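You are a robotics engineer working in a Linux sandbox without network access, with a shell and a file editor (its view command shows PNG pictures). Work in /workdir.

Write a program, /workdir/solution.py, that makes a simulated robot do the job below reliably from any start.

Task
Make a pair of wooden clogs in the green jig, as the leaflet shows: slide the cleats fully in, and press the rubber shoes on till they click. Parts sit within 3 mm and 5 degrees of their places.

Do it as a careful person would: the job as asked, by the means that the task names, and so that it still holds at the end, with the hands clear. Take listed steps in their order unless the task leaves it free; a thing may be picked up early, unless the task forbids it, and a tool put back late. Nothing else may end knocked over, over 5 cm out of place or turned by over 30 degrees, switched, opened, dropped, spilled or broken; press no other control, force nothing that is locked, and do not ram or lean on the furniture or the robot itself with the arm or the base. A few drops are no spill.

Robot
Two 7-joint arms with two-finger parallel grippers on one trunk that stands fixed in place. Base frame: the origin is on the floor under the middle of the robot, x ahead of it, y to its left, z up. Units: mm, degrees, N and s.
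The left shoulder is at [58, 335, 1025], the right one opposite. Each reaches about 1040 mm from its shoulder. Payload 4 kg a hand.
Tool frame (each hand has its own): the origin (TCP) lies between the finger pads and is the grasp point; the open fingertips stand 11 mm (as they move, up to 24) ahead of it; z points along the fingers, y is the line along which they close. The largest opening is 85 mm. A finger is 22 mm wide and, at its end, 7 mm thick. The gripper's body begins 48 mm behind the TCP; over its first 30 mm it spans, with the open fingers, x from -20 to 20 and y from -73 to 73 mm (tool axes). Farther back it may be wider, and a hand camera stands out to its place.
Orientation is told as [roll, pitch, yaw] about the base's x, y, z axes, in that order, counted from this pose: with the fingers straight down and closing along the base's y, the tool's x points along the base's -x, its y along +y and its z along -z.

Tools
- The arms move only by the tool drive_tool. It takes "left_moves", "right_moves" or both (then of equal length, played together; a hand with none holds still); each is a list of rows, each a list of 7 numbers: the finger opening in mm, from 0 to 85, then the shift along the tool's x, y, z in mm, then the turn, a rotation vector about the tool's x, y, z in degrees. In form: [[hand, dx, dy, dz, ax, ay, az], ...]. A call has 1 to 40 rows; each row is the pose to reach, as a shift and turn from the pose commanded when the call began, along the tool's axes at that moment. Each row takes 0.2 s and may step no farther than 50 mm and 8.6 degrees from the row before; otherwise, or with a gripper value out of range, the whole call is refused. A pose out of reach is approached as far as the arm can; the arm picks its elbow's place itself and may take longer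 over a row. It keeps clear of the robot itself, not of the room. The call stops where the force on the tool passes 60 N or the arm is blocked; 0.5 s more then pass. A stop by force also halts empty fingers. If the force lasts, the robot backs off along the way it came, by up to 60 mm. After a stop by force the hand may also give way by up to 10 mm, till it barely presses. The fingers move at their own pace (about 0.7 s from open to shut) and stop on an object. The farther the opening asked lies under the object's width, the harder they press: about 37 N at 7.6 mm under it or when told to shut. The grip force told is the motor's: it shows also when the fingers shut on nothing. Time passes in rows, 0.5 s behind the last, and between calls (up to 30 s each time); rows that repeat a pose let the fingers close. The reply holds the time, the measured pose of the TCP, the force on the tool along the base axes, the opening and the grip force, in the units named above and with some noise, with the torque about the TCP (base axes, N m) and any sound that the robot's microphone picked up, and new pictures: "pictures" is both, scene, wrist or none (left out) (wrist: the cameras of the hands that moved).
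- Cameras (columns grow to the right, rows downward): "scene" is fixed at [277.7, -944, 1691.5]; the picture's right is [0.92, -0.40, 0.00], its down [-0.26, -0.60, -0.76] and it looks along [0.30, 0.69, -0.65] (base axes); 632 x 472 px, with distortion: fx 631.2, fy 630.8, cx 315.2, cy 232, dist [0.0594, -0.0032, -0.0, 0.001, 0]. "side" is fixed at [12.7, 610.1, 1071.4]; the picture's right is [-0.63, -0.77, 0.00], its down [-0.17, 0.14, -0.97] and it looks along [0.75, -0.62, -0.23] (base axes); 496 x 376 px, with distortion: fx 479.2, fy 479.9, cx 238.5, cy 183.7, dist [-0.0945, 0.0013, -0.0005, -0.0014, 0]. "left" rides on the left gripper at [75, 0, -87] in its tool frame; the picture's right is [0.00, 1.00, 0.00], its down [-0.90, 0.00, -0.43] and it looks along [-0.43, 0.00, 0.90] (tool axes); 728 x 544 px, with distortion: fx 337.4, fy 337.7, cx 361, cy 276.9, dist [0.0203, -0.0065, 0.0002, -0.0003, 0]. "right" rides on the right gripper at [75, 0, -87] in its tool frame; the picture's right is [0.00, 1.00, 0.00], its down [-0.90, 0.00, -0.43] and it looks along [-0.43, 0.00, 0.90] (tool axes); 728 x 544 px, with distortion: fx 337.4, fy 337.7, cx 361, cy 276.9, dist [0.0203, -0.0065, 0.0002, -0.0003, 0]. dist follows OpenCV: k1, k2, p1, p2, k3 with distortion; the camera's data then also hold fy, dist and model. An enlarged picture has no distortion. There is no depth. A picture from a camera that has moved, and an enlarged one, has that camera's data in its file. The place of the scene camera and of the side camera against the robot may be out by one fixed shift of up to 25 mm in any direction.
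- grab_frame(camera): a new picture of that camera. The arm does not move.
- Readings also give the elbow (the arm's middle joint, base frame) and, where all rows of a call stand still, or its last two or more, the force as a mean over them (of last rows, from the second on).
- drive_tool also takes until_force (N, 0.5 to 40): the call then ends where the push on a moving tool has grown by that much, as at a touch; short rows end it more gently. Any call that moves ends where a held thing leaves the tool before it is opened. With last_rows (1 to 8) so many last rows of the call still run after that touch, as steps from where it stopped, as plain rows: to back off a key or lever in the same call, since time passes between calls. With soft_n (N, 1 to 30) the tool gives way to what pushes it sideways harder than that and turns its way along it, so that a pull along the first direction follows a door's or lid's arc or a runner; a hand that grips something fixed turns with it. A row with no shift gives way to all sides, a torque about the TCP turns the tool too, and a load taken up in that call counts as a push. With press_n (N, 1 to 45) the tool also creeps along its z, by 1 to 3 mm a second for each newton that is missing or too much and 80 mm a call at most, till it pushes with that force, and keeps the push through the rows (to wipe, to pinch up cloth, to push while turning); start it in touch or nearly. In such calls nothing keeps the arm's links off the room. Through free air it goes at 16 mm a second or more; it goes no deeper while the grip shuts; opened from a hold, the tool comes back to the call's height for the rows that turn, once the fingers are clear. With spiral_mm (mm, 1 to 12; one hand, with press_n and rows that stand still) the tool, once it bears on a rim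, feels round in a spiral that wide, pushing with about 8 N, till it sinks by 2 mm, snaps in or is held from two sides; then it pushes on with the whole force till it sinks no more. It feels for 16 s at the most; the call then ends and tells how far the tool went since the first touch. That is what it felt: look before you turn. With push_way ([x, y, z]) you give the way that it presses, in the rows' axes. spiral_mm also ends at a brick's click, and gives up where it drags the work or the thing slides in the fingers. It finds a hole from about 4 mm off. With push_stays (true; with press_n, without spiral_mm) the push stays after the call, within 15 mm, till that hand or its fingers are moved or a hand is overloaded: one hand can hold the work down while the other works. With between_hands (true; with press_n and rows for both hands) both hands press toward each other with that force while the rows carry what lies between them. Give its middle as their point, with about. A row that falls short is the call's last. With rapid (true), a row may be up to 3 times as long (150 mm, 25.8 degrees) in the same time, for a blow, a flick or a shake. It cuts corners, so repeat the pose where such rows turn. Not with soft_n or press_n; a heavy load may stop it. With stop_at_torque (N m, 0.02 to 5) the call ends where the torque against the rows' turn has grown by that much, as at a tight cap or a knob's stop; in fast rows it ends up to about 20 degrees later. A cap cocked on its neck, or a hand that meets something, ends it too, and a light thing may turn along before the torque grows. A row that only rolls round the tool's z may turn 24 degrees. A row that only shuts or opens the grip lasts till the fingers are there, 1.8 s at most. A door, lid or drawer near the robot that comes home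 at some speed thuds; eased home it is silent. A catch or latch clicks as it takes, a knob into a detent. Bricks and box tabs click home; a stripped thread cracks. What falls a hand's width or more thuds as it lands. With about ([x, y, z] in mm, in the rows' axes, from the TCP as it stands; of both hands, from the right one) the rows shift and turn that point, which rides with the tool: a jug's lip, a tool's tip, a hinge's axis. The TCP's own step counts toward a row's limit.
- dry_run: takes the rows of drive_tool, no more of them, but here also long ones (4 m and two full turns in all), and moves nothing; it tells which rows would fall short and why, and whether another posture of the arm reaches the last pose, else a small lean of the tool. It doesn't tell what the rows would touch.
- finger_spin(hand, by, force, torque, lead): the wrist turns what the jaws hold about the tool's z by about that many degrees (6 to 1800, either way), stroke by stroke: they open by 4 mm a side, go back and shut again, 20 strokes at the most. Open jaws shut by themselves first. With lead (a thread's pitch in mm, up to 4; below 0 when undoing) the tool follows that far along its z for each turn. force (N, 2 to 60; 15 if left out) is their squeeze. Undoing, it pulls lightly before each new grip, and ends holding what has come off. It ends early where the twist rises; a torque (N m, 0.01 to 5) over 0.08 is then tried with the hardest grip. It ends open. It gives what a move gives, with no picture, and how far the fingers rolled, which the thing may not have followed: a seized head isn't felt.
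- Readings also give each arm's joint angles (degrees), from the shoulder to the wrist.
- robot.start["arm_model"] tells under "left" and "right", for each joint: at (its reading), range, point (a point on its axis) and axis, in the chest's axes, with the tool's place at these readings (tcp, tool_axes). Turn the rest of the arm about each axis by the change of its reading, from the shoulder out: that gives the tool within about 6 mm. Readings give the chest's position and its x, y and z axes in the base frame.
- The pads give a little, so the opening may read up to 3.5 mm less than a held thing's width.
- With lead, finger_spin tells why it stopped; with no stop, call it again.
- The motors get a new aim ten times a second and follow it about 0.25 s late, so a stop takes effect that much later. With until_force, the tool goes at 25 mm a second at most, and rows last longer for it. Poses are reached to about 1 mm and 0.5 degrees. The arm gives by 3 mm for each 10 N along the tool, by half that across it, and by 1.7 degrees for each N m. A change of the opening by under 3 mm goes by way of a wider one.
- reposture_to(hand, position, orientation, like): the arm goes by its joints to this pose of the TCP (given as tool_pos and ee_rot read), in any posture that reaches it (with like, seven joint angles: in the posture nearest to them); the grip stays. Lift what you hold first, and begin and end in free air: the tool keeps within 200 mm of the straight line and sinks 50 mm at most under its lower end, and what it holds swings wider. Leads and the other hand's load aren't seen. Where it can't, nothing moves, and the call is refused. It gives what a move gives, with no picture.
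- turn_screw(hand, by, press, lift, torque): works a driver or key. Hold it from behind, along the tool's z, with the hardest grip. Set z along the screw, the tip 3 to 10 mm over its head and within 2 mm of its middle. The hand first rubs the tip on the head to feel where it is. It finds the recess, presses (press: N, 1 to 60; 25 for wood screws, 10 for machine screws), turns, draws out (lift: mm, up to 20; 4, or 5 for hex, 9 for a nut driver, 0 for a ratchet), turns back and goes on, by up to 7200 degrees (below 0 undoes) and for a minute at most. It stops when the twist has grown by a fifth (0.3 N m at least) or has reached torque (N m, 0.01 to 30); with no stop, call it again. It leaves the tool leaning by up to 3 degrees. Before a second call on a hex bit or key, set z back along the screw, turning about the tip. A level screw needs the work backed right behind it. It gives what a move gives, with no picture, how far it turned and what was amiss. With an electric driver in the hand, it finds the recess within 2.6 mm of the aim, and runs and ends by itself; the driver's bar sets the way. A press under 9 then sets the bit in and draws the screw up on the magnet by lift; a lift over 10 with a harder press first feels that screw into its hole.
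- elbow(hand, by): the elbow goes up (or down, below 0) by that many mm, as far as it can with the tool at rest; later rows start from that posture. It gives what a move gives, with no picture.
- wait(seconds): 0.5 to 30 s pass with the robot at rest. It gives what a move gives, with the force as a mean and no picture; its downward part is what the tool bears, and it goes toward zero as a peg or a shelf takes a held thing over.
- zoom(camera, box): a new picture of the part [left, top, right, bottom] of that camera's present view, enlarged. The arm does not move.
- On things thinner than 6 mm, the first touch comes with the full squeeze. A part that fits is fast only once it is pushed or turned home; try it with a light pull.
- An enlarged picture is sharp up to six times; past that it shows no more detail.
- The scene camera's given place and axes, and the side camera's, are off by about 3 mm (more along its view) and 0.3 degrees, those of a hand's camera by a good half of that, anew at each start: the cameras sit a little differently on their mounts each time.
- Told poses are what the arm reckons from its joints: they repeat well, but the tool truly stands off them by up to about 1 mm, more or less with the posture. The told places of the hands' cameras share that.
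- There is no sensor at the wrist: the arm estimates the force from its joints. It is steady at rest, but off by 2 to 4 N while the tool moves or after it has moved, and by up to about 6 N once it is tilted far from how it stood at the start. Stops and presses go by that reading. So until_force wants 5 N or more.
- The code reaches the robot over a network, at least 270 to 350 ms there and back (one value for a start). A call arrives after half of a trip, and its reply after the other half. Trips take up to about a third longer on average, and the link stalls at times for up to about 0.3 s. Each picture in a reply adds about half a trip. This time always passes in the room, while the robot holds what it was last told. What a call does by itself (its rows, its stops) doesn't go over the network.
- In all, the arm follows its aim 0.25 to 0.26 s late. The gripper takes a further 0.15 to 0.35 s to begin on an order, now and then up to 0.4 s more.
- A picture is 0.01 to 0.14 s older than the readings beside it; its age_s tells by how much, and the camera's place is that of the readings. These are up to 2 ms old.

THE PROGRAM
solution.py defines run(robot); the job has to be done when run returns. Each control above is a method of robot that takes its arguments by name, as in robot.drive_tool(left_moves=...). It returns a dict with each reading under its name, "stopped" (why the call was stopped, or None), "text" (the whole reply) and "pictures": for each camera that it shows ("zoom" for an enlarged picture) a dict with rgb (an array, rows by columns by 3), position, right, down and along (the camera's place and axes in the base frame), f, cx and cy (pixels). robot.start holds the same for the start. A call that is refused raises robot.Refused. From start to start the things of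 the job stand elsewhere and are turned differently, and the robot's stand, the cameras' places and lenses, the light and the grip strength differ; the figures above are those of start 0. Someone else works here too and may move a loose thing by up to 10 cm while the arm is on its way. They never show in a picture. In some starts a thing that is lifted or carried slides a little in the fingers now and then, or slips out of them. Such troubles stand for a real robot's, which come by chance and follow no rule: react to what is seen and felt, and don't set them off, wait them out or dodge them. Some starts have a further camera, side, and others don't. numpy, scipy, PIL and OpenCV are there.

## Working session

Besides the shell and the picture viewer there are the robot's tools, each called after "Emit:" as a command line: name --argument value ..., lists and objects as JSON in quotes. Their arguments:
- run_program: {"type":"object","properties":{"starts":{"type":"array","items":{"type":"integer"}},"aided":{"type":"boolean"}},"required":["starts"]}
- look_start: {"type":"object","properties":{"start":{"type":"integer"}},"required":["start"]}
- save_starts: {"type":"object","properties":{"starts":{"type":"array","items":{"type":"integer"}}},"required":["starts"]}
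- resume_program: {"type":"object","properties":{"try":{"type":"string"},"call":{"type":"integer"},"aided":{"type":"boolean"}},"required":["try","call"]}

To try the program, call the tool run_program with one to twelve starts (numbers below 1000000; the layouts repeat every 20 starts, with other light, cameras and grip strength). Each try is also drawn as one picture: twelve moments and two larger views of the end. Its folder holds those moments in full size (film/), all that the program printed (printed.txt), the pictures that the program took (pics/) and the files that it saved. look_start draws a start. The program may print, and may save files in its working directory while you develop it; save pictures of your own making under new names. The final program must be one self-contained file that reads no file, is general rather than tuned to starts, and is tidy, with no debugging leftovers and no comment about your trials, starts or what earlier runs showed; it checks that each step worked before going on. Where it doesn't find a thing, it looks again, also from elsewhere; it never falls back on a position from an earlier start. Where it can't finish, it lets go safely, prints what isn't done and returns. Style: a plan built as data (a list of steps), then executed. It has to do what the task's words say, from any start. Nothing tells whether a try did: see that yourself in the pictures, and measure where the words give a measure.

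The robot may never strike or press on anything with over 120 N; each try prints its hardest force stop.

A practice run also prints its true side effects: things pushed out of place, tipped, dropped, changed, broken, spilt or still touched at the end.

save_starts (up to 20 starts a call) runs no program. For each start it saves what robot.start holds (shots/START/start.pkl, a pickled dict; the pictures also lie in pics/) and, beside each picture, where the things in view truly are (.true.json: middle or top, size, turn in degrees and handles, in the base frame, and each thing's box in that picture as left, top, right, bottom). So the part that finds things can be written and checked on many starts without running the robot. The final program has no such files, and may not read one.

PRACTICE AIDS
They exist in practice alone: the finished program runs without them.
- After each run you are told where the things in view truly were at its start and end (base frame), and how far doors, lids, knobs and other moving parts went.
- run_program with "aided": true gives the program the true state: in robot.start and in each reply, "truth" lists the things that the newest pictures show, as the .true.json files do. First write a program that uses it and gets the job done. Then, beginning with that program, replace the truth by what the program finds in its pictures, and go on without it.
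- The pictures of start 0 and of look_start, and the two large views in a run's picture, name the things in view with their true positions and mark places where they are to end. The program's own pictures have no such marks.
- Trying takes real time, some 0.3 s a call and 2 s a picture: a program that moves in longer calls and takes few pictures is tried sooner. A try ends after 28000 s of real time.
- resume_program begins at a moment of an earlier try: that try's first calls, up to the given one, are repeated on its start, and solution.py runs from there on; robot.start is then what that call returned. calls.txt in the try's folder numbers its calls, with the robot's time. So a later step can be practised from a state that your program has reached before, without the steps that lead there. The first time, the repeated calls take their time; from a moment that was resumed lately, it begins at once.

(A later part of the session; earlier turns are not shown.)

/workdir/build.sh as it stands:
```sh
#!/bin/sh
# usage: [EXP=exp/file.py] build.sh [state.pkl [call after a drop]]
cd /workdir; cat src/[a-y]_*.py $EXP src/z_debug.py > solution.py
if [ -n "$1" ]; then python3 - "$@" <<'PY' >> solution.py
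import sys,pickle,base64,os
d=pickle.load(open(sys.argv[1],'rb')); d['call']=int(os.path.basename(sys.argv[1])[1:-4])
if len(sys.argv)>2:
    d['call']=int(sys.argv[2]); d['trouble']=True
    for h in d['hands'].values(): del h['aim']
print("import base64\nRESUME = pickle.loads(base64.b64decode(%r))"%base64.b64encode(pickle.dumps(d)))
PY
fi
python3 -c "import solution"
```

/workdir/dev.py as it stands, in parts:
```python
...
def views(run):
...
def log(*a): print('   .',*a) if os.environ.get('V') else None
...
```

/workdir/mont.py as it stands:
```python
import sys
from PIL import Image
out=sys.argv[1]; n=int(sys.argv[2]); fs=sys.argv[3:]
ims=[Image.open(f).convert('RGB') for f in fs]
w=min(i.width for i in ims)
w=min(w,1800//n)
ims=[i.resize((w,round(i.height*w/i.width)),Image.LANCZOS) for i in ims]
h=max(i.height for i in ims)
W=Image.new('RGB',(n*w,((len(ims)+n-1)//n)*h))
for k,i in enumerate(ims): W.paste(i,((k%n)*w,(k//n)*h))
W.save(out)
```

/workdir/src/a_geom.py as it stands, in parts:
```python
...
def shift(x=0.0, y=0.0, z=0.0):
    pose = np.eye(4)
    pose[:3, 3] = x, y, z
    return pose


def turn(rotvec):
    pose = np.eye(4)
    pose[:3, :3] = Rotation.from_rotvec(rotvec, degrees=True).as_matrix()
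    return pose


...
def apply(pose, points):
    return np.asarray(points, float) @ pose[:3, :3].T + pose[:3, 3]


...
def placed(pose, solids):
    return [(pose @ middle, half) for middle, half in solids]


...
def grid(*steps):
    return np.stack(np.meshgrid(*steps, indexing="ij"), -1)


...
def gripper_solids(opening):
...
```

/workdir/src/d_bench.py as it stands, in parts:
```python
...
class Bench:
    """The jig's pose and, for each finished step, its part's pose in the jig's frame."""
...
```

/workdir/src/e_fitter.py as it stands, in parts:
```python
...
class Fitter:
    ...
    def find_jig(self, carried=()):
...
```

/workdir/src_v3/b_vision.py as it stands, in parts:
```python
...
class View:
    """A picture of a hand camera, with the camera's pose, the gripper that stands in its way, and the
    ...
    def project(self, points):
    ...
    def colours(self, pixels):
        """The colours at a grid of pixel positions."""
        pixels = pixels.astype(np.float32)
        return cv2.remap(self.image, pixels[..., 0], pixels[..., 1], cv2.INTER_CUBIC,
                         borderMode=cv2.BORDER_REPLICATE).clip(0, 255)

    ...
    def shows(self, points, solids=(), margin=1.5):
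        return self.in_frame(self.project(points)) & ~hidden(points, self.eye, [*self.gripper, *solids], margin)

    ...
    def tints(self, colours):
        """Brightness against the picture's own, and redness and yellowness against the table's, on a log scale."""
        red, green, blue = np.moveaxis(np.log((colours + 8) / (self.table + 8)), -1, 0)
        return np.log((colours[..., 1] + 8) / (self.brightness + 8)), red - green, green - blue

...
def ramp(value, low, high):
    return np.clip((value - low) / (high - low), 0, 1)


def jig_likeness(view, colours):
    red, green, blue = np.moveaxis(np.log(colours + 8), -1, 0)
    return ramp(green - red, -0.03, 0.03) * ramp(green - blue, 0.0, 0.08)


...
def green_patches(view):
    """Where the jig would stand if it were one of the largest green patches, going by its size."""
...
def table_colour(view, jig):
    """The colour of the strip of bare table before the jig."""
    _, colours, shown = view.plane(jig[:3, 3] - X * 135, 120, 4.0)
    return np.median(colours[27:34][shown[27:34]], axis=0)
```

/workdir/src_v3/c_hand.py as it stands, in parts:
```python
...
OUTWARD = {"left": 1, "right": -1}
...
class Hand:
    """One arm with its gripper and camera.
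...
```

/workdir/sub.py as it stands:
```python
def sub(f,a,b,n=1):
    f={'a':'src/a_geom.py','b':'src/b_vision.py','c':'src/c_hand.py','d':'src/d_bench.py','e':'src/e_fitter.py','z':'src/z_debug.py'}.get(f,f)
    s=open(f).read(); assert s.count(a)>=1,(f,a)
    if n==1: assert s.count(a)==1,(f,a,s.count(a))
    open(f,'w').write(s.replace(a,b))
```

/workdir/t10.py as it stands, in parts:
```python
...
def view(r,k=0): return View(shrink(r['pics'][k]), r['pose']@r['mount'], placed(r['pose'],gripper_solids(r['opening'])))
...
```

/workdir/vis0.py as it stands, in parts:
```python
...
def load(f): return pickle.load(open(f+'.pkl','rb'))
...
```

View /tmp/m.png

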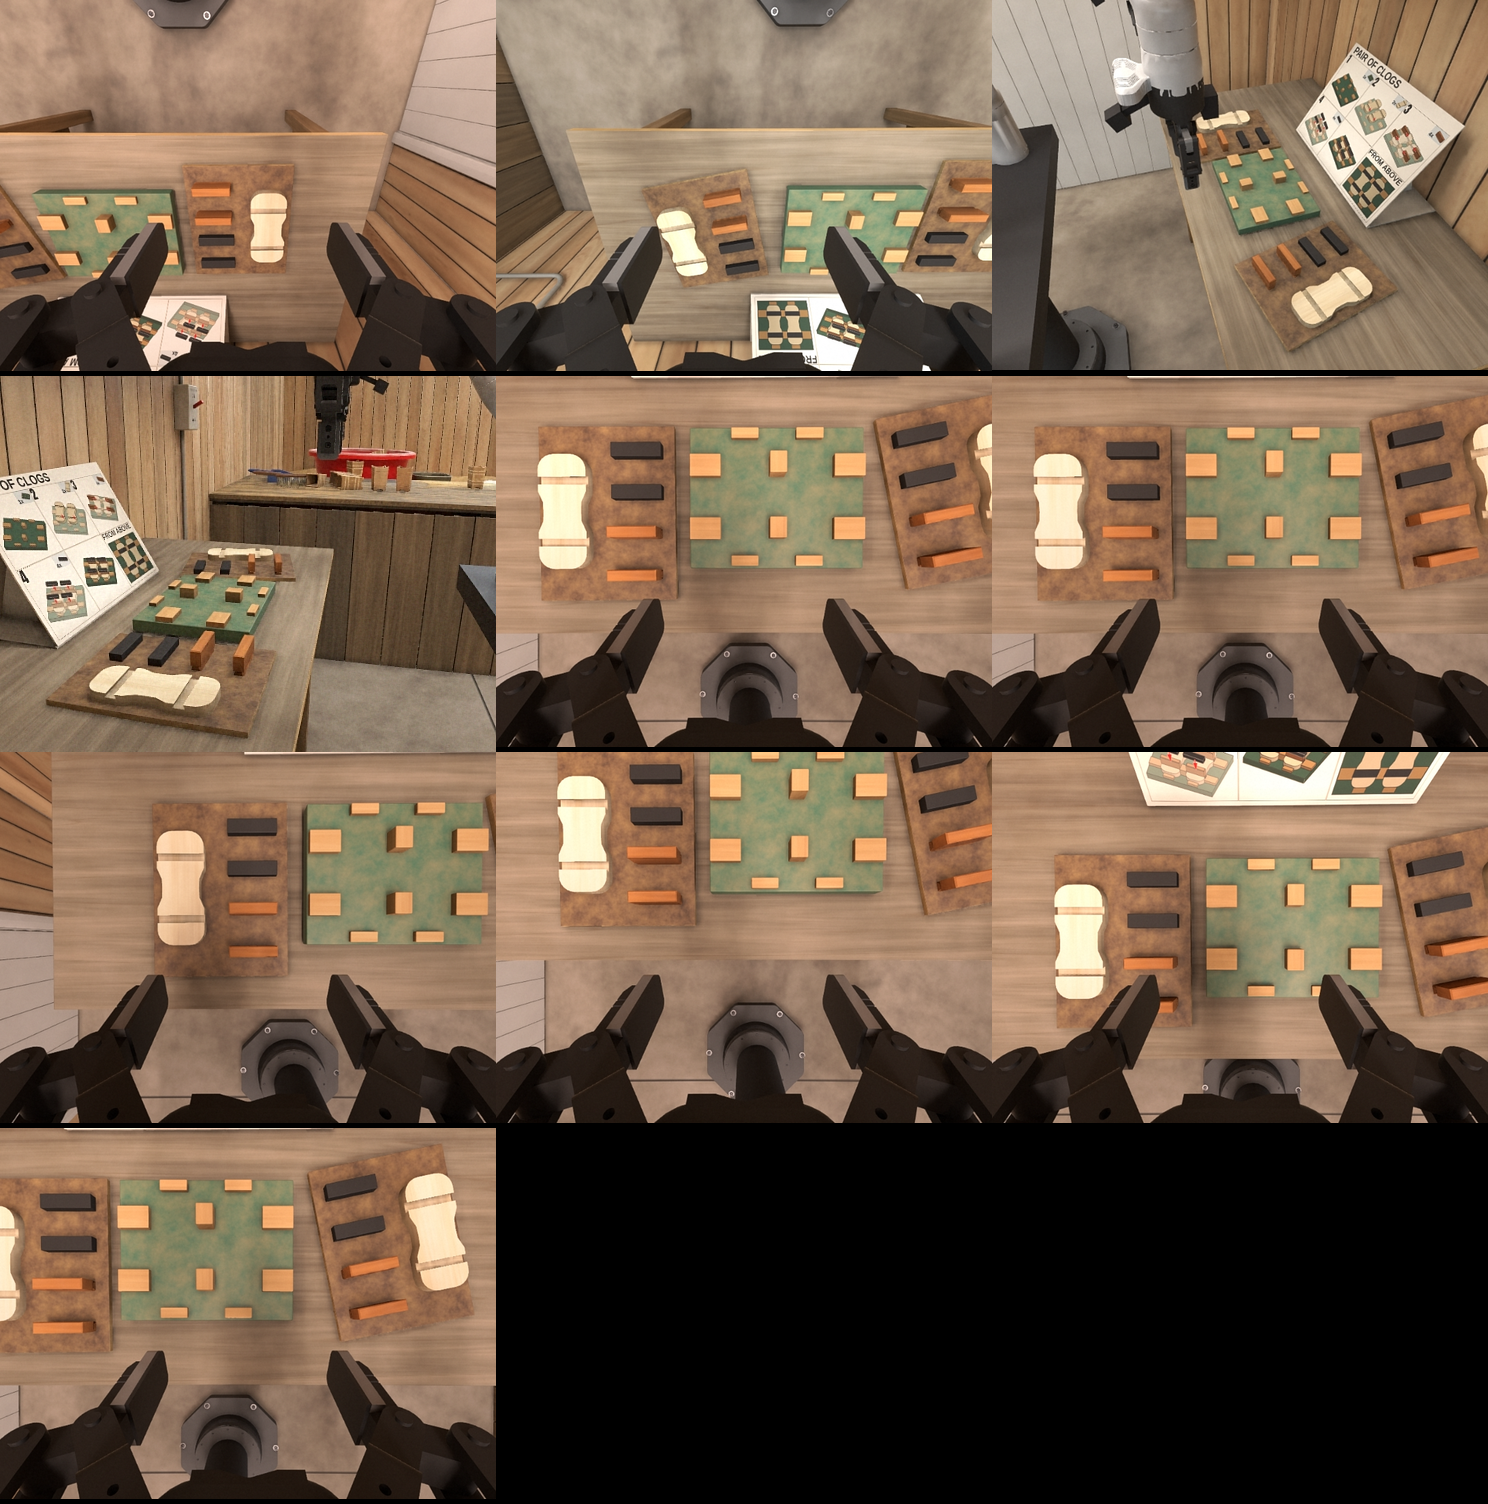

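Emit:
save_starts --starts '[2000,2001,2002,2003,2004,2005,2006,2007,2008,2009,2010,2011,2012,2013,2014,2015,2016,2017,2018,2019]'

```text
shots/2000: start.pkl, pics/000_scene.true.json, pics/000_right.true.json, pics/000_left.true.json, pics/000_side.true.json
shots/2001: start.pkl, pics/000_scene.true.json, pics/000_right.true.json, pics/000_left.true.json, pics/000_side.true.json
shots/2002: start.pkl, pics/000_scene.true.json, pics/000_right.true.json, pics/000_left.true.json, pics/000_side.true.json
shots/2003: start.pkl, pics/000_scene.true.json, pics/000_right.true.json, pics/000_left.true.json, pics/000_side.true.json
shots/2004: start.pkl, pics/000_scene.true.json, pics/000_right.true.json, pics/000_left.true.json, pics/000_side.true.json
shots/2005: start.pkl, pics/000_scene.true.json, pics/000_right.true.json, pics/000_left.true.json, pics/000_side.true.json
shots/2006: start.pkl, pics/000_scene.true.json, pics/000_right.true.json, pics/000_left.true.json, pics/000_side.true.json
shots/2007: start.pkl, pics/000_scene.true.json, pics/000_right.true.json, pics/000_left.true.json, pics/000_side.true.json
shots/2008: start.pkl, pics/000_scene.true.json, pics/000_right.true.json, pics/000_left.true.json, pics/000_side.true.json
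shots/2009: start.pkl, pics/000_scene.true.json, pics/000_right.true.json, pics/000_left.true.json, pics/000_side.true.json
shots/2010: start.pkl, pics/000_scene.true.json, pics/000_right.true.json, pics/000_left.true.json, pics/000_side.true.json
shots/2011: start.pkl, pics/000_scene.true.json, pics/000_right.true.json, pics/000_left.true.json, pics/000_side.true.json
shots/2012: start.pkl, pics/000_scene.true.json, pics/000_right.true.json, pics/000_left.true.json, pics/000_side.true.json
shots/2013: start.pkl, pics/000_scene.true.json, pics/000_right.true.json, pics/000_left.true.json, pics/000_side.true.json
shots/2014: start.pkl, pics/000_scene.true.json, pics/000_right.true.json, pics/000_left.true.json, pics/000_side.true.json
shots/2015: start.pkl, pics/000_scene.true.json, pics/000_right.true.json, pics/000_left.true.json, pics/000_side.true.json
shots/2016: start.pkl, pics/000_scene.true.json, pics/000_right.true.json, pics/000_left.true.json, pics/000_side.true.json
shots/2017: start.pkl, pics/000_scene.true.json, pics/000_right.true.json, pics/000_left.true.json, pics/000_side.true.json
shots/2018: start.pkl, pics/000_scene.true.json, pics/000_right.true.json, pics/000_left.true.json, pics/000_side.true.json
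shots/2019: start.pkl, pics/000_scene.true.json, pics/000_right.true.json, pics/000_left.true.json, pics/000_side.true.json
```

Emit:
save_starts --starts '[2020,2021,2022,2023,2024,2025,2026,2027,2028,2029,2030,2031,2032,2033,2034,2035,2036,2037,2038,2039]'

```text
shots/2020: start.pkl, pics/000_scene.true.json, pics/000_right.true.json, pics/000_left.true.json, pics/000_side.true.json
shots/2021: start.pkl, pics/000_scene.true.json, pics/000_right.true.json, pics/000_left.true.json, pics/000_side.true.json
shots/2022: start.pkl, pics/000_scene.true.json, pics/000_right.true.json, pics/000_left.true.json, pics/000_side.true.json
shots/2023: start.pkl, pics/000_scene.true.json, pics/000_right.true.json, pics/000_left.true.json, pics/000_side.true.json
shots/2024: start.pkl, pics/000_scene.true.json, pics/000_right.true.json, pics/000_left.true.json, pics/000_side.true.json
shots/2025: start.pkl, pics/000_scene.true.json, pics/000_right.true.json, pics/000_left.true.json, pics/000_side.true.json
shots/2026: start.pkl, pics/000_scene.true.json, pics/000_right.true.json, pics/000_left.true.json, pics/000_side.true.json
shots/2027: start.pkl, pics/000_scene.true.json, pics/000_right.true.json, pics/000_left.true.json, pics/000_side.true.json
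shots/2028: start.pkl, pics/000_scene.true.json, pics/000_right.true.json, pics/000_left.true.json, pics/000_side.true.json
shots/2029: start.pkl, pics/000_scene.true.json, pics/000_right.true.json, pics/000_left.true.json, pics/000_side.true.json
shots/2030: start.pkl, pics/000_scene.true.json, pics/000_right.true.json, pics/000_left.true.json, pics/000_side.true.json
shots/2031: start.pkl, pics/000_scene.true.json, pics/000_right.true.json, pics/000_left.true.json, pics/000_side.true.json
shots/2032: start.pkl, pics/000_scene.true.json, pics/000_right.true.json, pics/000_left.true.json, pics/000_side.true.json
shots/2033: start.pkl, pics/000_scene.true.json, pics/000_right.true.json, pics/000_left.true.json, pics/000_side.true.json
shots/2034: start.pkl, pics/000_scene.true.json, pics/000_right.true.json, pics/000_left.true.json, pics/000_side.true.json
shots/2035: start.pkl, pics/000_scene.true.json, pics/000_right.true.json, pics/000_left.true.json, pics/000_side.true.json
shots/2036: start.pkl, pics/000_scene.true.json, pics/000_right.true.json, pics/000_left.true.json, pics/000_side.true.json
shots/2037: start.pkl, pics/000_scene.true.json, pics/000_right.true.json, pics/000_left.true.json, pics/000_side.true.json
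shots/2038: start.pkl, pics/000_scene.true.json, pics/000_right.true.json, pics/000_left.true.json, pics/000_side.true.json
shots/2039: start.pkl, pics/000_scene.true.json, pics/000_right.true.json, pics/000_left.true.json, pics/000_side.true.json
```

Emit:
save_starts --starts '[2040,2041,2042,2043,2044,2045,2046,2047,2048,2049,2050,2051,2052,2053,2054,2055,2056,2057,2058,2059]'

```text
shots/2040: start.pkl, pics/000_scene.true.json, pics/000_right.true.json, pics/000_left.true.json, pics/000_side.true.json
shots/2041: start.pkl, pics/000_scene.true.json, pics/000_right.true.json, pics/000_left.true.json, pics/000_side.true.json
shots/2042: start.pkl, pics/000_scene.true.json, pics/000_right.true.json, pics/000_left.true.json, pics/000_side.true.json
shots/2043: start.pkl, pics/000_scene.true.json, pics/000_right.true.json, pics/000_left.true.json, pics/000_side.true.json
shots/2044: start.pkl, pics/000_scene.true.json, pics/000_right.true.json, pics/000_left.true.json, pics/000_side.true.json
shots/2045: start.pkl, pics/000_scene.true.json, pics/000_right.true.json, pics/000_left.true.json, pics/000_side.true.json
shots/2046: start.pkl, pics/000_scene.true.json, pics/000_right.true.json, pics/000_left.true.json, pics/000_side.true.json
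shots/2047: start.pkl, pics/000_scene.true.json, pics/000_right.true.json, pics/000_left.true.json, pics/000_side.true.json
shots/2048: start.pkl, pics/000_scene.true.json, pics/000_right.true.json, pics/000_left.true.json, pics/000_side.true.json
shots/2049: start.pkl, pics/000_scene.true.json, pics/000_right.true.json, pics/000_left.true.json, pics/000_side.true.json
shots/2050: start.pkl, pics/000_scene.true.json, pics/000_right.true.json, pics/000_left.true.json, pics/000_side.true.json
shots/2051: start.pkl, pics/000_scene.true.json, pics/000_right.true.json, pics/000_left.true.json, pics/000_side.true.json
shots/2052: start.pkl, pics/000_scene.true.json, pics/000_right.true.json, pics/000_left.true.json, pics/000_side.true.json
shots/2053: start.pkl, pics/000_scene.true.json, pics/000_right.true.json, pics/000_left.true.json, pics/000_side.true.json
shots/2054: start.pkl, pics/000_scene.true.json, pics/000_right.true.json, pics/000_left.true.json, pics/000_side.true.json
shots/2055: start.pkl, pics/000_scene.true.json, pics/000_right.true.json, pics/000_left.true.json, pics/000_side.true.json
shots/2056: start.pkl, pics/000_scene.true.json, pics/000_right.true.json, pics/000_left.true.json, pics/000_side.true.json
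shots/2057: start.pkl, pics/000_scene.true.json, pics/000_right.true.json, pics/000_left.true.json, pics/000_side.true.json
shots/2058: start.pkl, pics/000_scene.true.json, pics/000_right.true.json, pics/000_left.true.json, pics/000_side.true.json
shots/2059: start.pkl, pics/000_scene.true.json, pics/000_right.true.json, pics/000_left.true.json, pics/000_side.true.json
```

Emit:
save_starts --starts '[2060,2061,2062,2063,2064,2065,2066,2067,2068,2069,2070,2071,2072,2073,2074,2075,2076,2077,2078,2079]'

```text
shots/2060: start.pkl, pics/000_scene.true.json, pics/000_right.true.json, pics/000_left.true.json, pics/000_side.true.json
shots/2061: start.pkl, pics/000_scene.true.json, pics/000_right.true.json, pics/000_left.true.json, pics/000_side.true.json
shots/2062: start.pkl, pics/000_scene.true.json, pics/000_right.true.json, pics/000_left.true.json, pics/000_side.true.json
shots/2063: start.pkl, pics/000_scene.true.json, pics/000_right.true.json, pics/000_left.true.json, pics/000_side.true.json
shots/2064: start.pkl, pics/000_scene.true.json, pics/000_right.true.json, pics/000_left.true.json, pics/000_side.true.json
shots/2065: start.pkl, pics/000_scene.true.json, pics/000_right.true.json, pics/000_left.true.json, pics/000_side.true.json
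shots/2066: start.pkl, pics/000_scene.true.json, pics/000_right.true.json, pics/000_left.true.json, pics/000_side.true.json
shots/2067: start.pkl, pics/000_scene.true.json, pics/000_right.true.json, pics/000_left.true.json, pics/000_side.true.json
shots/2068: start.pkl, pics/000_scene.true.json, pics/000_right.true.json, pics/000_left.true.json, pics/000_side.true.json
shots/2069: start.pkl, pics/000_scene.true.json, pics/000_right.true.json, pics/000_left.true.json, pics/000_side.true.json
shots/2070: start.pkl, pics/000_scene.true.json, pics/000_right.true.json, pics/000_left.true.json, pics/000_side.true.json
shots/2071: start.pkl, pics/000_scene.true.json, pics/000_right.true.json, pics/000_left.true.json, pics/000_side.true.json
shots/2072: start.pkl, pics/000_scene.true.json, pics/000_right.true.json, pics/000_left.true.json, pics/000_side.true.json
shots/2073: start.pkl, pics/000_scene.true.json, pics/000_right.true.json, pics/000_left.true.json, pics/000_side.true.json
shots/2074: start.pkl, pics/000_scene.true.json, pics/000_right.true.json, pics/000_left.true.json, pics/000_side.true.json
shots/2075: start.pkl, pics/000_scene.true.json, pics/000_right.true.json, pics/000_left.true.json, pics/000_side.true.json
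shots/2076: start.pkl, pics/000_scene.true.json, pics/000_right.true.json, pics/000_left.true.json, pics/000_side.true.json
shots/2077: start.pkl, pics/000_scene.true.json, pics/000_right.true.json, pics/000_left.true.json, pics/000_side.true.json
shots/2078: start.pkl, pics/000_scene.true.json, pics/000_right.true.json, pics/000_left.true.json, pics/000_side.true.json
shots/2079: start.pkl, pics/000_scene.true.json, pics/000_right.true.json, pics/000_left.true.json, pics/000_side.true.json
```

Emit:
save_starts --starts '[2080,2081,2082,2083,2084,2085,2086,2087,2088,2089,2090,2091,2092,2093,2094,2095,2096,2097,2098,112]'

```text
shots/2080: start.pkl, pics/000_scene.true.json, pics/000_right.true.json, pics/000_left.true.json, pics/000_side.true.json
shots/2081: start.pkl, pics/000_scene.true.json, pics/000_right.true.json, pics/000_left.true.json, pics/000_side.true.json
shots/2082: start.pkl, pics/000_scene.true.json, pics/000_right.true.json, pics/000_left.true.json, pics/000_side.true.json
shots/2083: start.pkl, pics/000_scene.true.json, pics/000_right.true.json, pics/000_left.true.json, pics/000_side.true.json
shots/2084: start.pkl, pics/000_scene.true.json, pics/000_right.true.json, pics/000_left.true.json, pics/000_side.true.json
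shots/2085: start.pkl, pics/000_scene.true.json, pics/000_right.true.json, pics/000_left.true.json, pics/000_side.true.json
shots/2086: start.pkl, pics/000_scene.true.json, pics/000_right.true.json, pics/000_left.true.json, pics/000_side.true.json
shots/2087: start.pkl, pics/000_scene.true.json, pics/000_right.true.json, pics/000_left.true.json, pics/000_side.true.json
shots/2088: start.pkl, pics/000_scene.true.json, pics/000_right.true.json, pics/000_left.true.json, pics/000_side.true.json
shots/2089: start.pkl, pics/000_scene.true.json, pics/000_right.true.json, pics/000_left.true.json, pics/000_side.true.json
shots/2090: start.pkl, pics/000_scene.true.json, pics/000_right.true.json, pics/000_left.true.json, pics/000_side.true.json
shots/2091: start.pkl, pics/000_scene.true.json, pics/000_right.true.json, pics/000_left.true.json, pics/000_side.true.json
shots/2092: start.pkl, pics/000_scene.true.json, pics/000_right.true.json, pics/000_left.true.json, pics/000_side.true.json
shots/2093: start.pkl, pics/000_scene.true.json, pics/000_right.true.json, pics/000_left.true.json, pics/000_side.true.json
shots/2094: start.pkl, pics/000_scene.true.json, pics/000_right.true.json, pics/000_left.true.json, pics/000_side.true.json
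shots/2095: start.pkl, pics/000_scene.true.json, pics/000_right.true.json, pics/000_left.true.json, pics/000_side.true.json
shots/2096: start.pkl, pics/000_scene.true.json, pics/000_right.true.json, pics/000_left.true.json, pics/000_side.true.json
shots/2097: start.pkl, pics/000_scene.true.json, pics/000_right.true.json, pics/000_left.true.json, pics/000_side.true.json
shots/2098: start.pkl, pics/000_scene.true.json, pics/000_right.true.json, pics/000_left.true.json, pics/000_side.true.json
shots/112: start.pkl, pics/000_scene.true.json, pics/000_right.true.json, pics/000_left.true.json, pics/000_side.true.json
```

```bash
cd /workdir && cat > t18.py <<'E'
# colour statistics over all saved starts
from dev import *
def start_views(s):
    st=pickle.load(open(f'shots/{s}/start.pkl','rb'))
    things={}
    for c in ('scene','left','right','side'):
        f=f'shots/{s}/pics/000_{c}.true.json'
        if os.path.exists(f):
            for t in json.load(open(f))['things']: things[(t['name'],tuple(t['centre']))]=t
    class R: start=st
    for side in ('left','right'):
        h=Hand(R,side); p=st['pictures'][side]
        cam=np.eye(4); cam[:3,:3]=np.c_[p['right'],p['down'],p['along']]; cam[:3,3]=p['position']
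        yield side,View(p,cam,placed(h.pose,gripper_solids(85)),None),list(things.values())
def pose_of(t): 
    return shift(t['centre'][0],t['centre'][1],t['foot_top_z'][0])@turn(Z*(t['yaw']+90))
if __name__=='__main__':
    rows=[]
    for s in sorted(os.listdir('shots'),key=int):
        for side,v,things in start_views(s):
            J=shift(707,-20,740)
            tab=table_colour(v,J)
            def col(P):
                P=P[v.shows(P,margin=6)]
                return np.median(v.colours(v.project(P)[None])[0],0) if len(P)>2 else np.full(3,np.nan)
            out=dict(s=s,side=side,table=tab,med=np.median(v.image[:v.size[1]//2].reshape(-1,3),0),br=v.brightness)
            out['jig']=col(apply(J,grid(np.arange(-20,21,5.),np.arange(-120,121,5.),[24.]).reshape(-1,3)))
            for k,h in (('sole',16),('cleat',32),('shoe',13)):
                P=[apply(pose_of(t),grid([-2,0,2.],np.arange(-15,16,5.),[h]).reshape(-1,3)) for t in things if t['name'].endswith(k) and t['centre'][1]*OUTWARD[side]>0]
                out[k]=col(np.concatenate(P)) if P else np.full(3,np.nan)
            rows.append(out)
    pickle.dump(rows,open('/tmp/col.pkl','wb'))
    L=lambda k:np.log(np.array([r[k] for r in rows])+8)
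    def st(n,x): print(n.ljust(22),np.nanpercentile(x,[0,1,5,50,95,99,100]), np.isfinite(x).sum())
    T=L('table'); st('table R-G',T[:,0]-T[:,1]); st('table G-B',T[:,1]-T[:,2]); st('table G',np.exp(T[:,1])-8)
    for k in ('jig','sole','cleat','shoe','med'):
        C=L(k)-T
        st(k+' light',C[:,1]); st(k+' red',C[:,0]-C[:,1]); st(k+' yellow',C[:,1]-C[:,2])
    o=np.argsort(T[:,0]-T[:,1]); print('least red',[(rows[i]['s'],rows[i]['side']) for i in o[:5]],'most',[(rows[i]['s'],rows[i]['side']) for i in o[-6:]])
    o=np.argsort(T[:,1]-T[:,2]); print('least yellow',[(rows[i]['s'],rows[i]['side']) for i in o[:5]],'most',[(rows[i]['s'],rows[i]['side']) for i in o[-5:]])
    o=np.argsort(T[:,1]); print('dark',[(rows[i]['s'],rows[i]['side']) for i in o[:5]],'bright',[(rows[i]['s'],rows[i]['side']) for i in o[-5:]])
E
python3 t18.py
```

```text
table R-G              [0.   0.05 0.07 0.13 0.17 0.21 0.22] 261
table G-B              [0.09 0.1  0.12 0.17 0.22 0.25 0.26] 261
table G                [ 75.99 114.23 125.38 155.71 192.16 201.85 254.89] 261
jig light              [-0.19 -0.15 -0.13 -0.07 -0.02 -0.01  0.  ] 217
jig red                [-0.27 -0.26 -0.24 -0.22 -0.2  -0.19 -0.07] 217
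jig yellow             [0.06 0.07 0.07 0.09 0.1  0.11 0.15] 217
sole light             [-0.    0.21  0.24  0.36  0.46  0.48  0.51] 130
sole red               [-0.17 -0.16 -0.15 -0.05  0.    0.01  0.01] 130
sole yellow            [-0.18 -0.16 -0.12  0.01  0.03  0.04  0.04] 130
cleat light            [-0.28 -0.27 -0.26 -0.13 -0.06 -0.04 -0.02] 214
cleat red              [0.05 0.22 0.25 0.31 0.34 0.35 0.35] 214
cleat yellow           [0.27 0.28 0.3  0.33 0.35 0.36 0.4 ] 214
shoe light             [-0.98 -0.97 -0.94 -0.85 -0.79 -0.77 -0.68] 197
shoe red               [-0.08 -0.07 -0.06 -0.05 -0.03  0.    0.1 ] 197
shoe yellow            [-0.14 -0.14 -0.13 -0.12 -0.1  -0.08 -0.06] 197
med light              [-0.31 -0.26 -0.21 -0.11 -0.03 -0.01  0.01] 261
med red                [-0.05 -0.05 -0.03 -0.01  0.01  0.01  0.1 ] 261
med yellow             [-0.09 -0.07 -0.05 -0.02 -0.01 -0.    0.03] 261
least red [('2034', 'left'), ('2081', 'left'), ('16', 'right'), ('2040', 'right'), ('2026', 'right')] most [('2050', 'right'), ('2062', 'right'), ('2096', 'right'), ('8', 'right'), ('9', 'right'), ('1', 'right')]
least yellow [('2011', 'right'), ('2011', 'left'), ('2038', 'right'), ('2015', 'left'), ('2022', 'left')] most [('2050', 'right'), ('2012', 'right'), ('2096', 'right'), ('8', 'right'), ('9', 'right')]
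dark [('2009', 'right'), ('2077', 'right'), ('2010', 'left'), ('1030', 'left'), ('2080', 'left')] bright [('2050', 'left'), ('2050', 'right'), ('2062', 'right'), ('2070', 'left'), ('2072', 'right')]
numpy/_core/fromnumeric.py:3860: RuntimeWarning: Mean of empty slice.
  return _methods._mean(a, axis=axis, dtype=dtype,
numpy/_core/_methods.py:136: RuntimeWarning: invalid value encountered in divide
  ret = um.true_divide(
```

```bash
cd /workdir && python3 - <<'E'
import pickle,numpy as np,os
np.set_printoptions(precision=2,suppress=True,linewidth=200)
rows=[r for r in pickle.load(open('/tmp/col.pkl','rb')) if np.isfinite(r['table']).all()]
T=np.log(np.array([r['table'] for r in rows])+8)
f=[]
for n,x in (('red',T[:,0]-T[:,1]),('yel',T[:,1]-T[:,2]),('G',T[:,1])):
    o=np.argsort(x); print(n,[(rows[i]['s'],rows[i]['side'],round(float(x[i]),2)) for i in [*o[:4],*o[-5:]]])
    f+=[f"shots/{rows[i]['s']}/pics/000_{rows[i]['side']}.png" for i in [*o[:2],*o[-2:]]]
os.system('python3 mont.py /tmp/m.png 4 '+' '.join(f))
E
```

```text
red [('2034', 'left', 0.0), ('2081', 'left', 0.05), ('16', 'right', 0.05), ('2040', 'right', 0.05), ('2005', 'left', 0.2), ('2057', 'right', 0.21), ('112', 'left', 0.21), ('2061', 'left', 0.21), ('2008', 'right', 0.22)]
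yel [('2011', 'right', 0.09), ('2011', 'left', 0.09), ('2038', 'right', 0.1), ('2015', 'left', 0.1), ('25', 'left', 0.25), ('2020', 'right', 0.25), ('2005', 'left', 0.25), ('2002', 'left', 0.26), ('11', 'left', 0.26)]
G [('2009', 'right', 4.43), ('2077', 'right', 4.75), ('2010', 'left', 4.8), ('1030', 'left', 4.81), ('7', 'left', 5.34), ('7', 'right', 5.34), ('2090', 'right', 5.36), ('2054', 'right', 5.48), ('2034', 'left', 5.57)]
```

View /tmp/m.png

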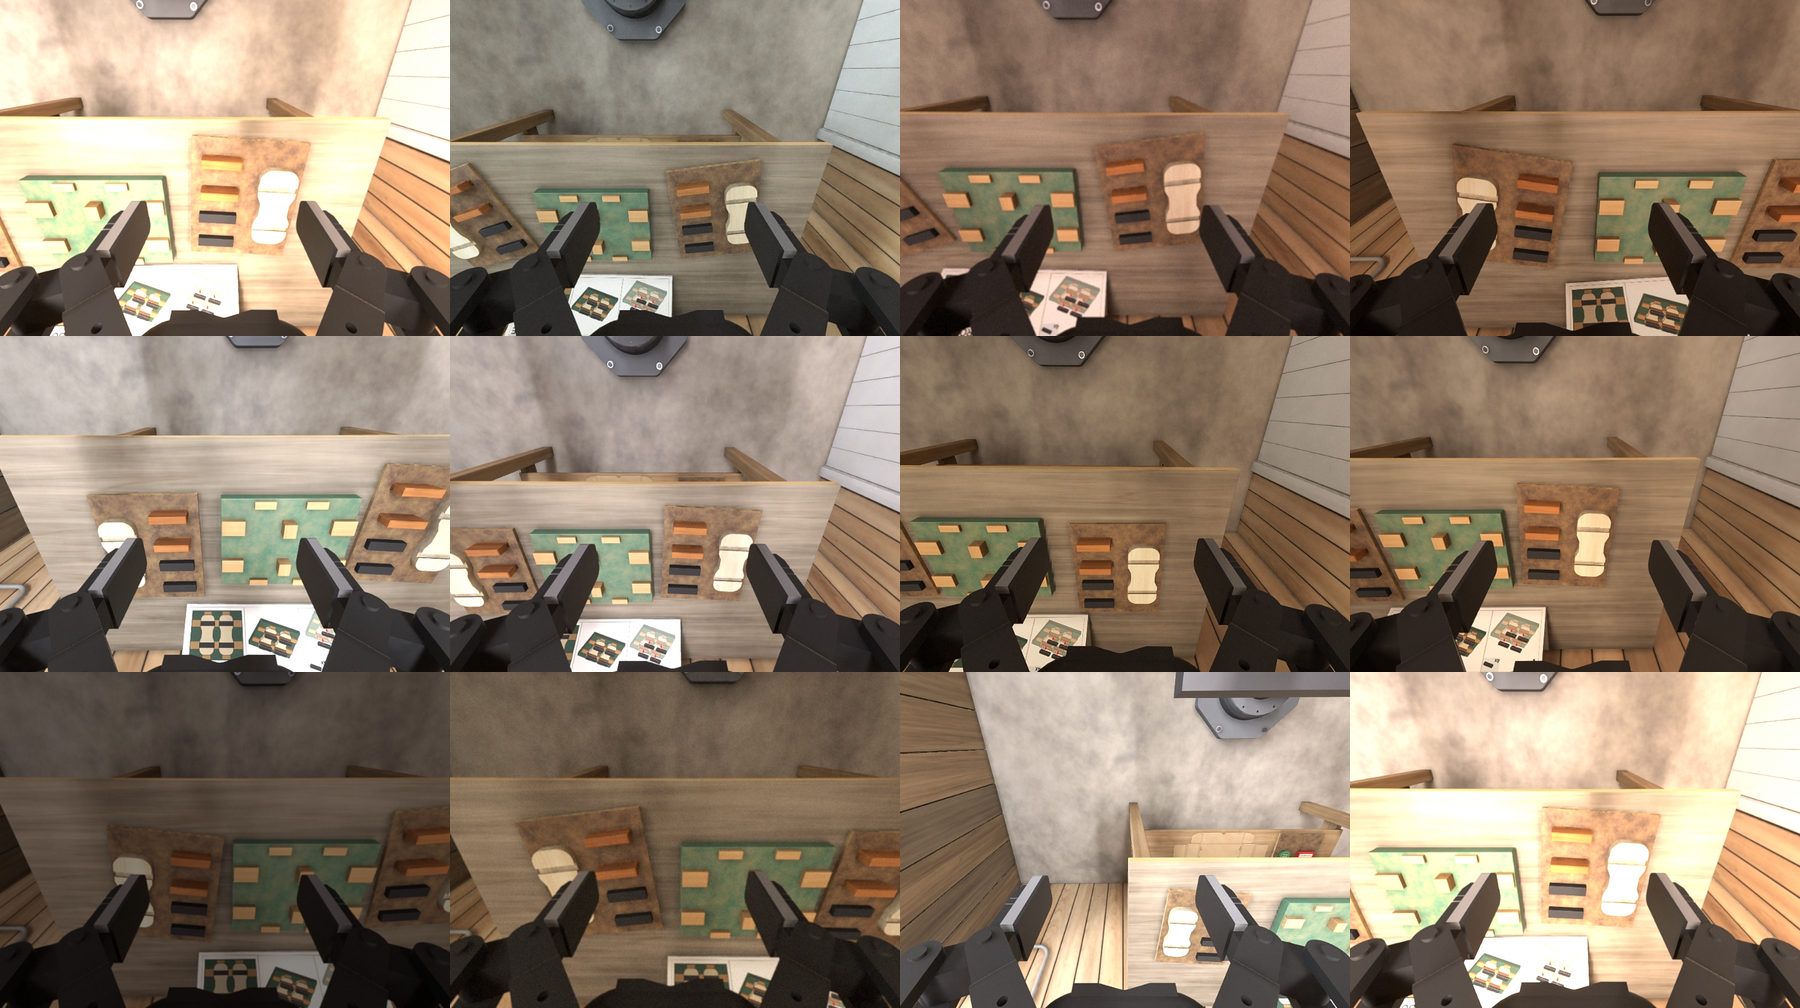

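```bash
cd /workdir && python3 - <<'E'
from sub import sub
sub('b','''    red, green, blue = np.moveaxis(np.log(colours + 8), -1, 0)
    return ramp(green - red, -0.03, 0.03) * ramp(green - blue, 0.0, 0.08)
''','''    light, red, yellow = view.tints(colours)
    return ramp(light, 0.4, 0.3) * ramp(red, -0.08, -0.14) * ramp(yellow, -0.04, 0.02)
''')
sub('b','''        self.camera, self.eye, self.gripper, self.table = camera, camera[:3, 3], gripper, table
''','''        self.camera, self.eye, self.gripper = camera, camera[:3, 3], gripper
''')
sub('b','''        self.brightness = np.median(self.image[:self.size[1] // 2, :, 1])
''','''        usual = np.median(self.image[:self.size[1] // 2], axis=(0, 1))
        self.brightness, self.table = usual[1], usual if table is None else table
''')
sub('b','''colour of the bare table, which tells its colour cast."""''','''colour of the bare table, which tells its colour cast. Until that is known, the picture's median stands in."""''')
E
cat > t19.py <<'E'
from dev import *
ims=[]
for r in sorted(os.listdir('runs')):
    if not r.startswith(('015','023','024')): continue
    vs=views(r)
    for k in sorted(vs)[:6]:
        v=vs[k]
        if v.d['table'] is not None or v.d['jig'] is not None and k>13 or k in (8,12): continue
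        b=Bench(); ok=b.find_jig(v,[])
        m=jig_likeness(v,cv2.blur(v.image,(5,5)))
        print(r,k,ok,[p for p in green_patches(v)][:1])
        if r.endswith('112') or len(ims)<4: ims.append(np.hstack([v.image,np.repeat(m[...,None]*255,3,2)]).astype(np.uint8)[::2,::2])
Image.fromarray(np.vstack(ims[:8])).save('/tmp/m.png')
E
python3 t19.py; ./build.sh
```

```text
015_start104 9 True [array([708.47, -21.1 , 739.39])]
015_start104 13 True [array([708.85, -19.72, 736.66])]
015_start105 9 True [array([707.54, -20.34, 736.38])]
015_start105 13 True [array([707.67, -19.77, 737.79])]
015_start106 9 True [array([708.53, -20.15, 736.22])]
015_start106 13 True [array([707.95, -19.03, 737.06])]
015_start107 9 True [array([708.62, -21.06, 737.39])]
015_start107 13 True [array([708.94, -18.98, 737.92])]
015_start108 9 True [array([707.53, -20.69, 737.15])]
015_start108 13 True [array([707.86, -18.01, 739.24])]
015_start109 9 True [array([708.39, -20.07, 737.23])]
015_start109 13 True [array([706.86, -19.21, 738.14])]
023_start112 9 True [array([709.44, -21.12, 738.93])]
023_start112 11 True [array([709.09, -18.54, 743.43])]
023_start112 13 True [array([706.23, -20.4 , 741.05])]
023_start112 15 True [array([709.1 , -20.53, 738.06])]
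023_start112 17 True [array([709.88, -18.7 , 737.46])]
023_start113 9 True [array([708.35, -20.41, 737.99])]
023_start113 13 True [array([709.61, -20.49, 736.83])]
023_start114 9 True [array([706.85, -20.86, 736.39])]
023_start114 13 True [array([725.77, -20.9 , 718.56])]
023_start115 9 True [array([708.4 , -21.73, 737.12])]
023_start115 13 True [array([708.88, -19.  , 738.41])]
023_start116 9 True [array([709.9 , -21.24, 736.69])]
023_start116 13 True [array([714.82, -19.33, 726.54])]
023_start117 9 True [array([707.35, -20.74, 737.75])]
023_start117 13 True [array([708.56, -19.97, 736.3 ])]
023_start118 9 True [array([707.17, -20.65, 736.94])]
023_start118 13 True [array([707.47, -20.79, 737.77])]
023_start119 9 False [array([740.81, -23.83, 697.69])]
023_start119 13 False [array([775.03, -20.81, 657.42])]
023_start120 9 True [array([707.78, -22.34, 738.49])]
023_start120 13 True [array([708.3 , -19.16, 736.94])]
023_start121 9 True [array([708.14, -21.25, 737.48])]
023_start121 13 True [array([707.52, -18.65, 738.07])]
023_start122 9 True [array([708.55, -20.32, 736.04])]
023_start122 13 True [array([739.87, -19.22, 699.53])]
023_start123 9 False [array([754.85, -28.66, 682.35])]
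023_start123 13 False [array([781.95, -18.39, 644.86])]
```

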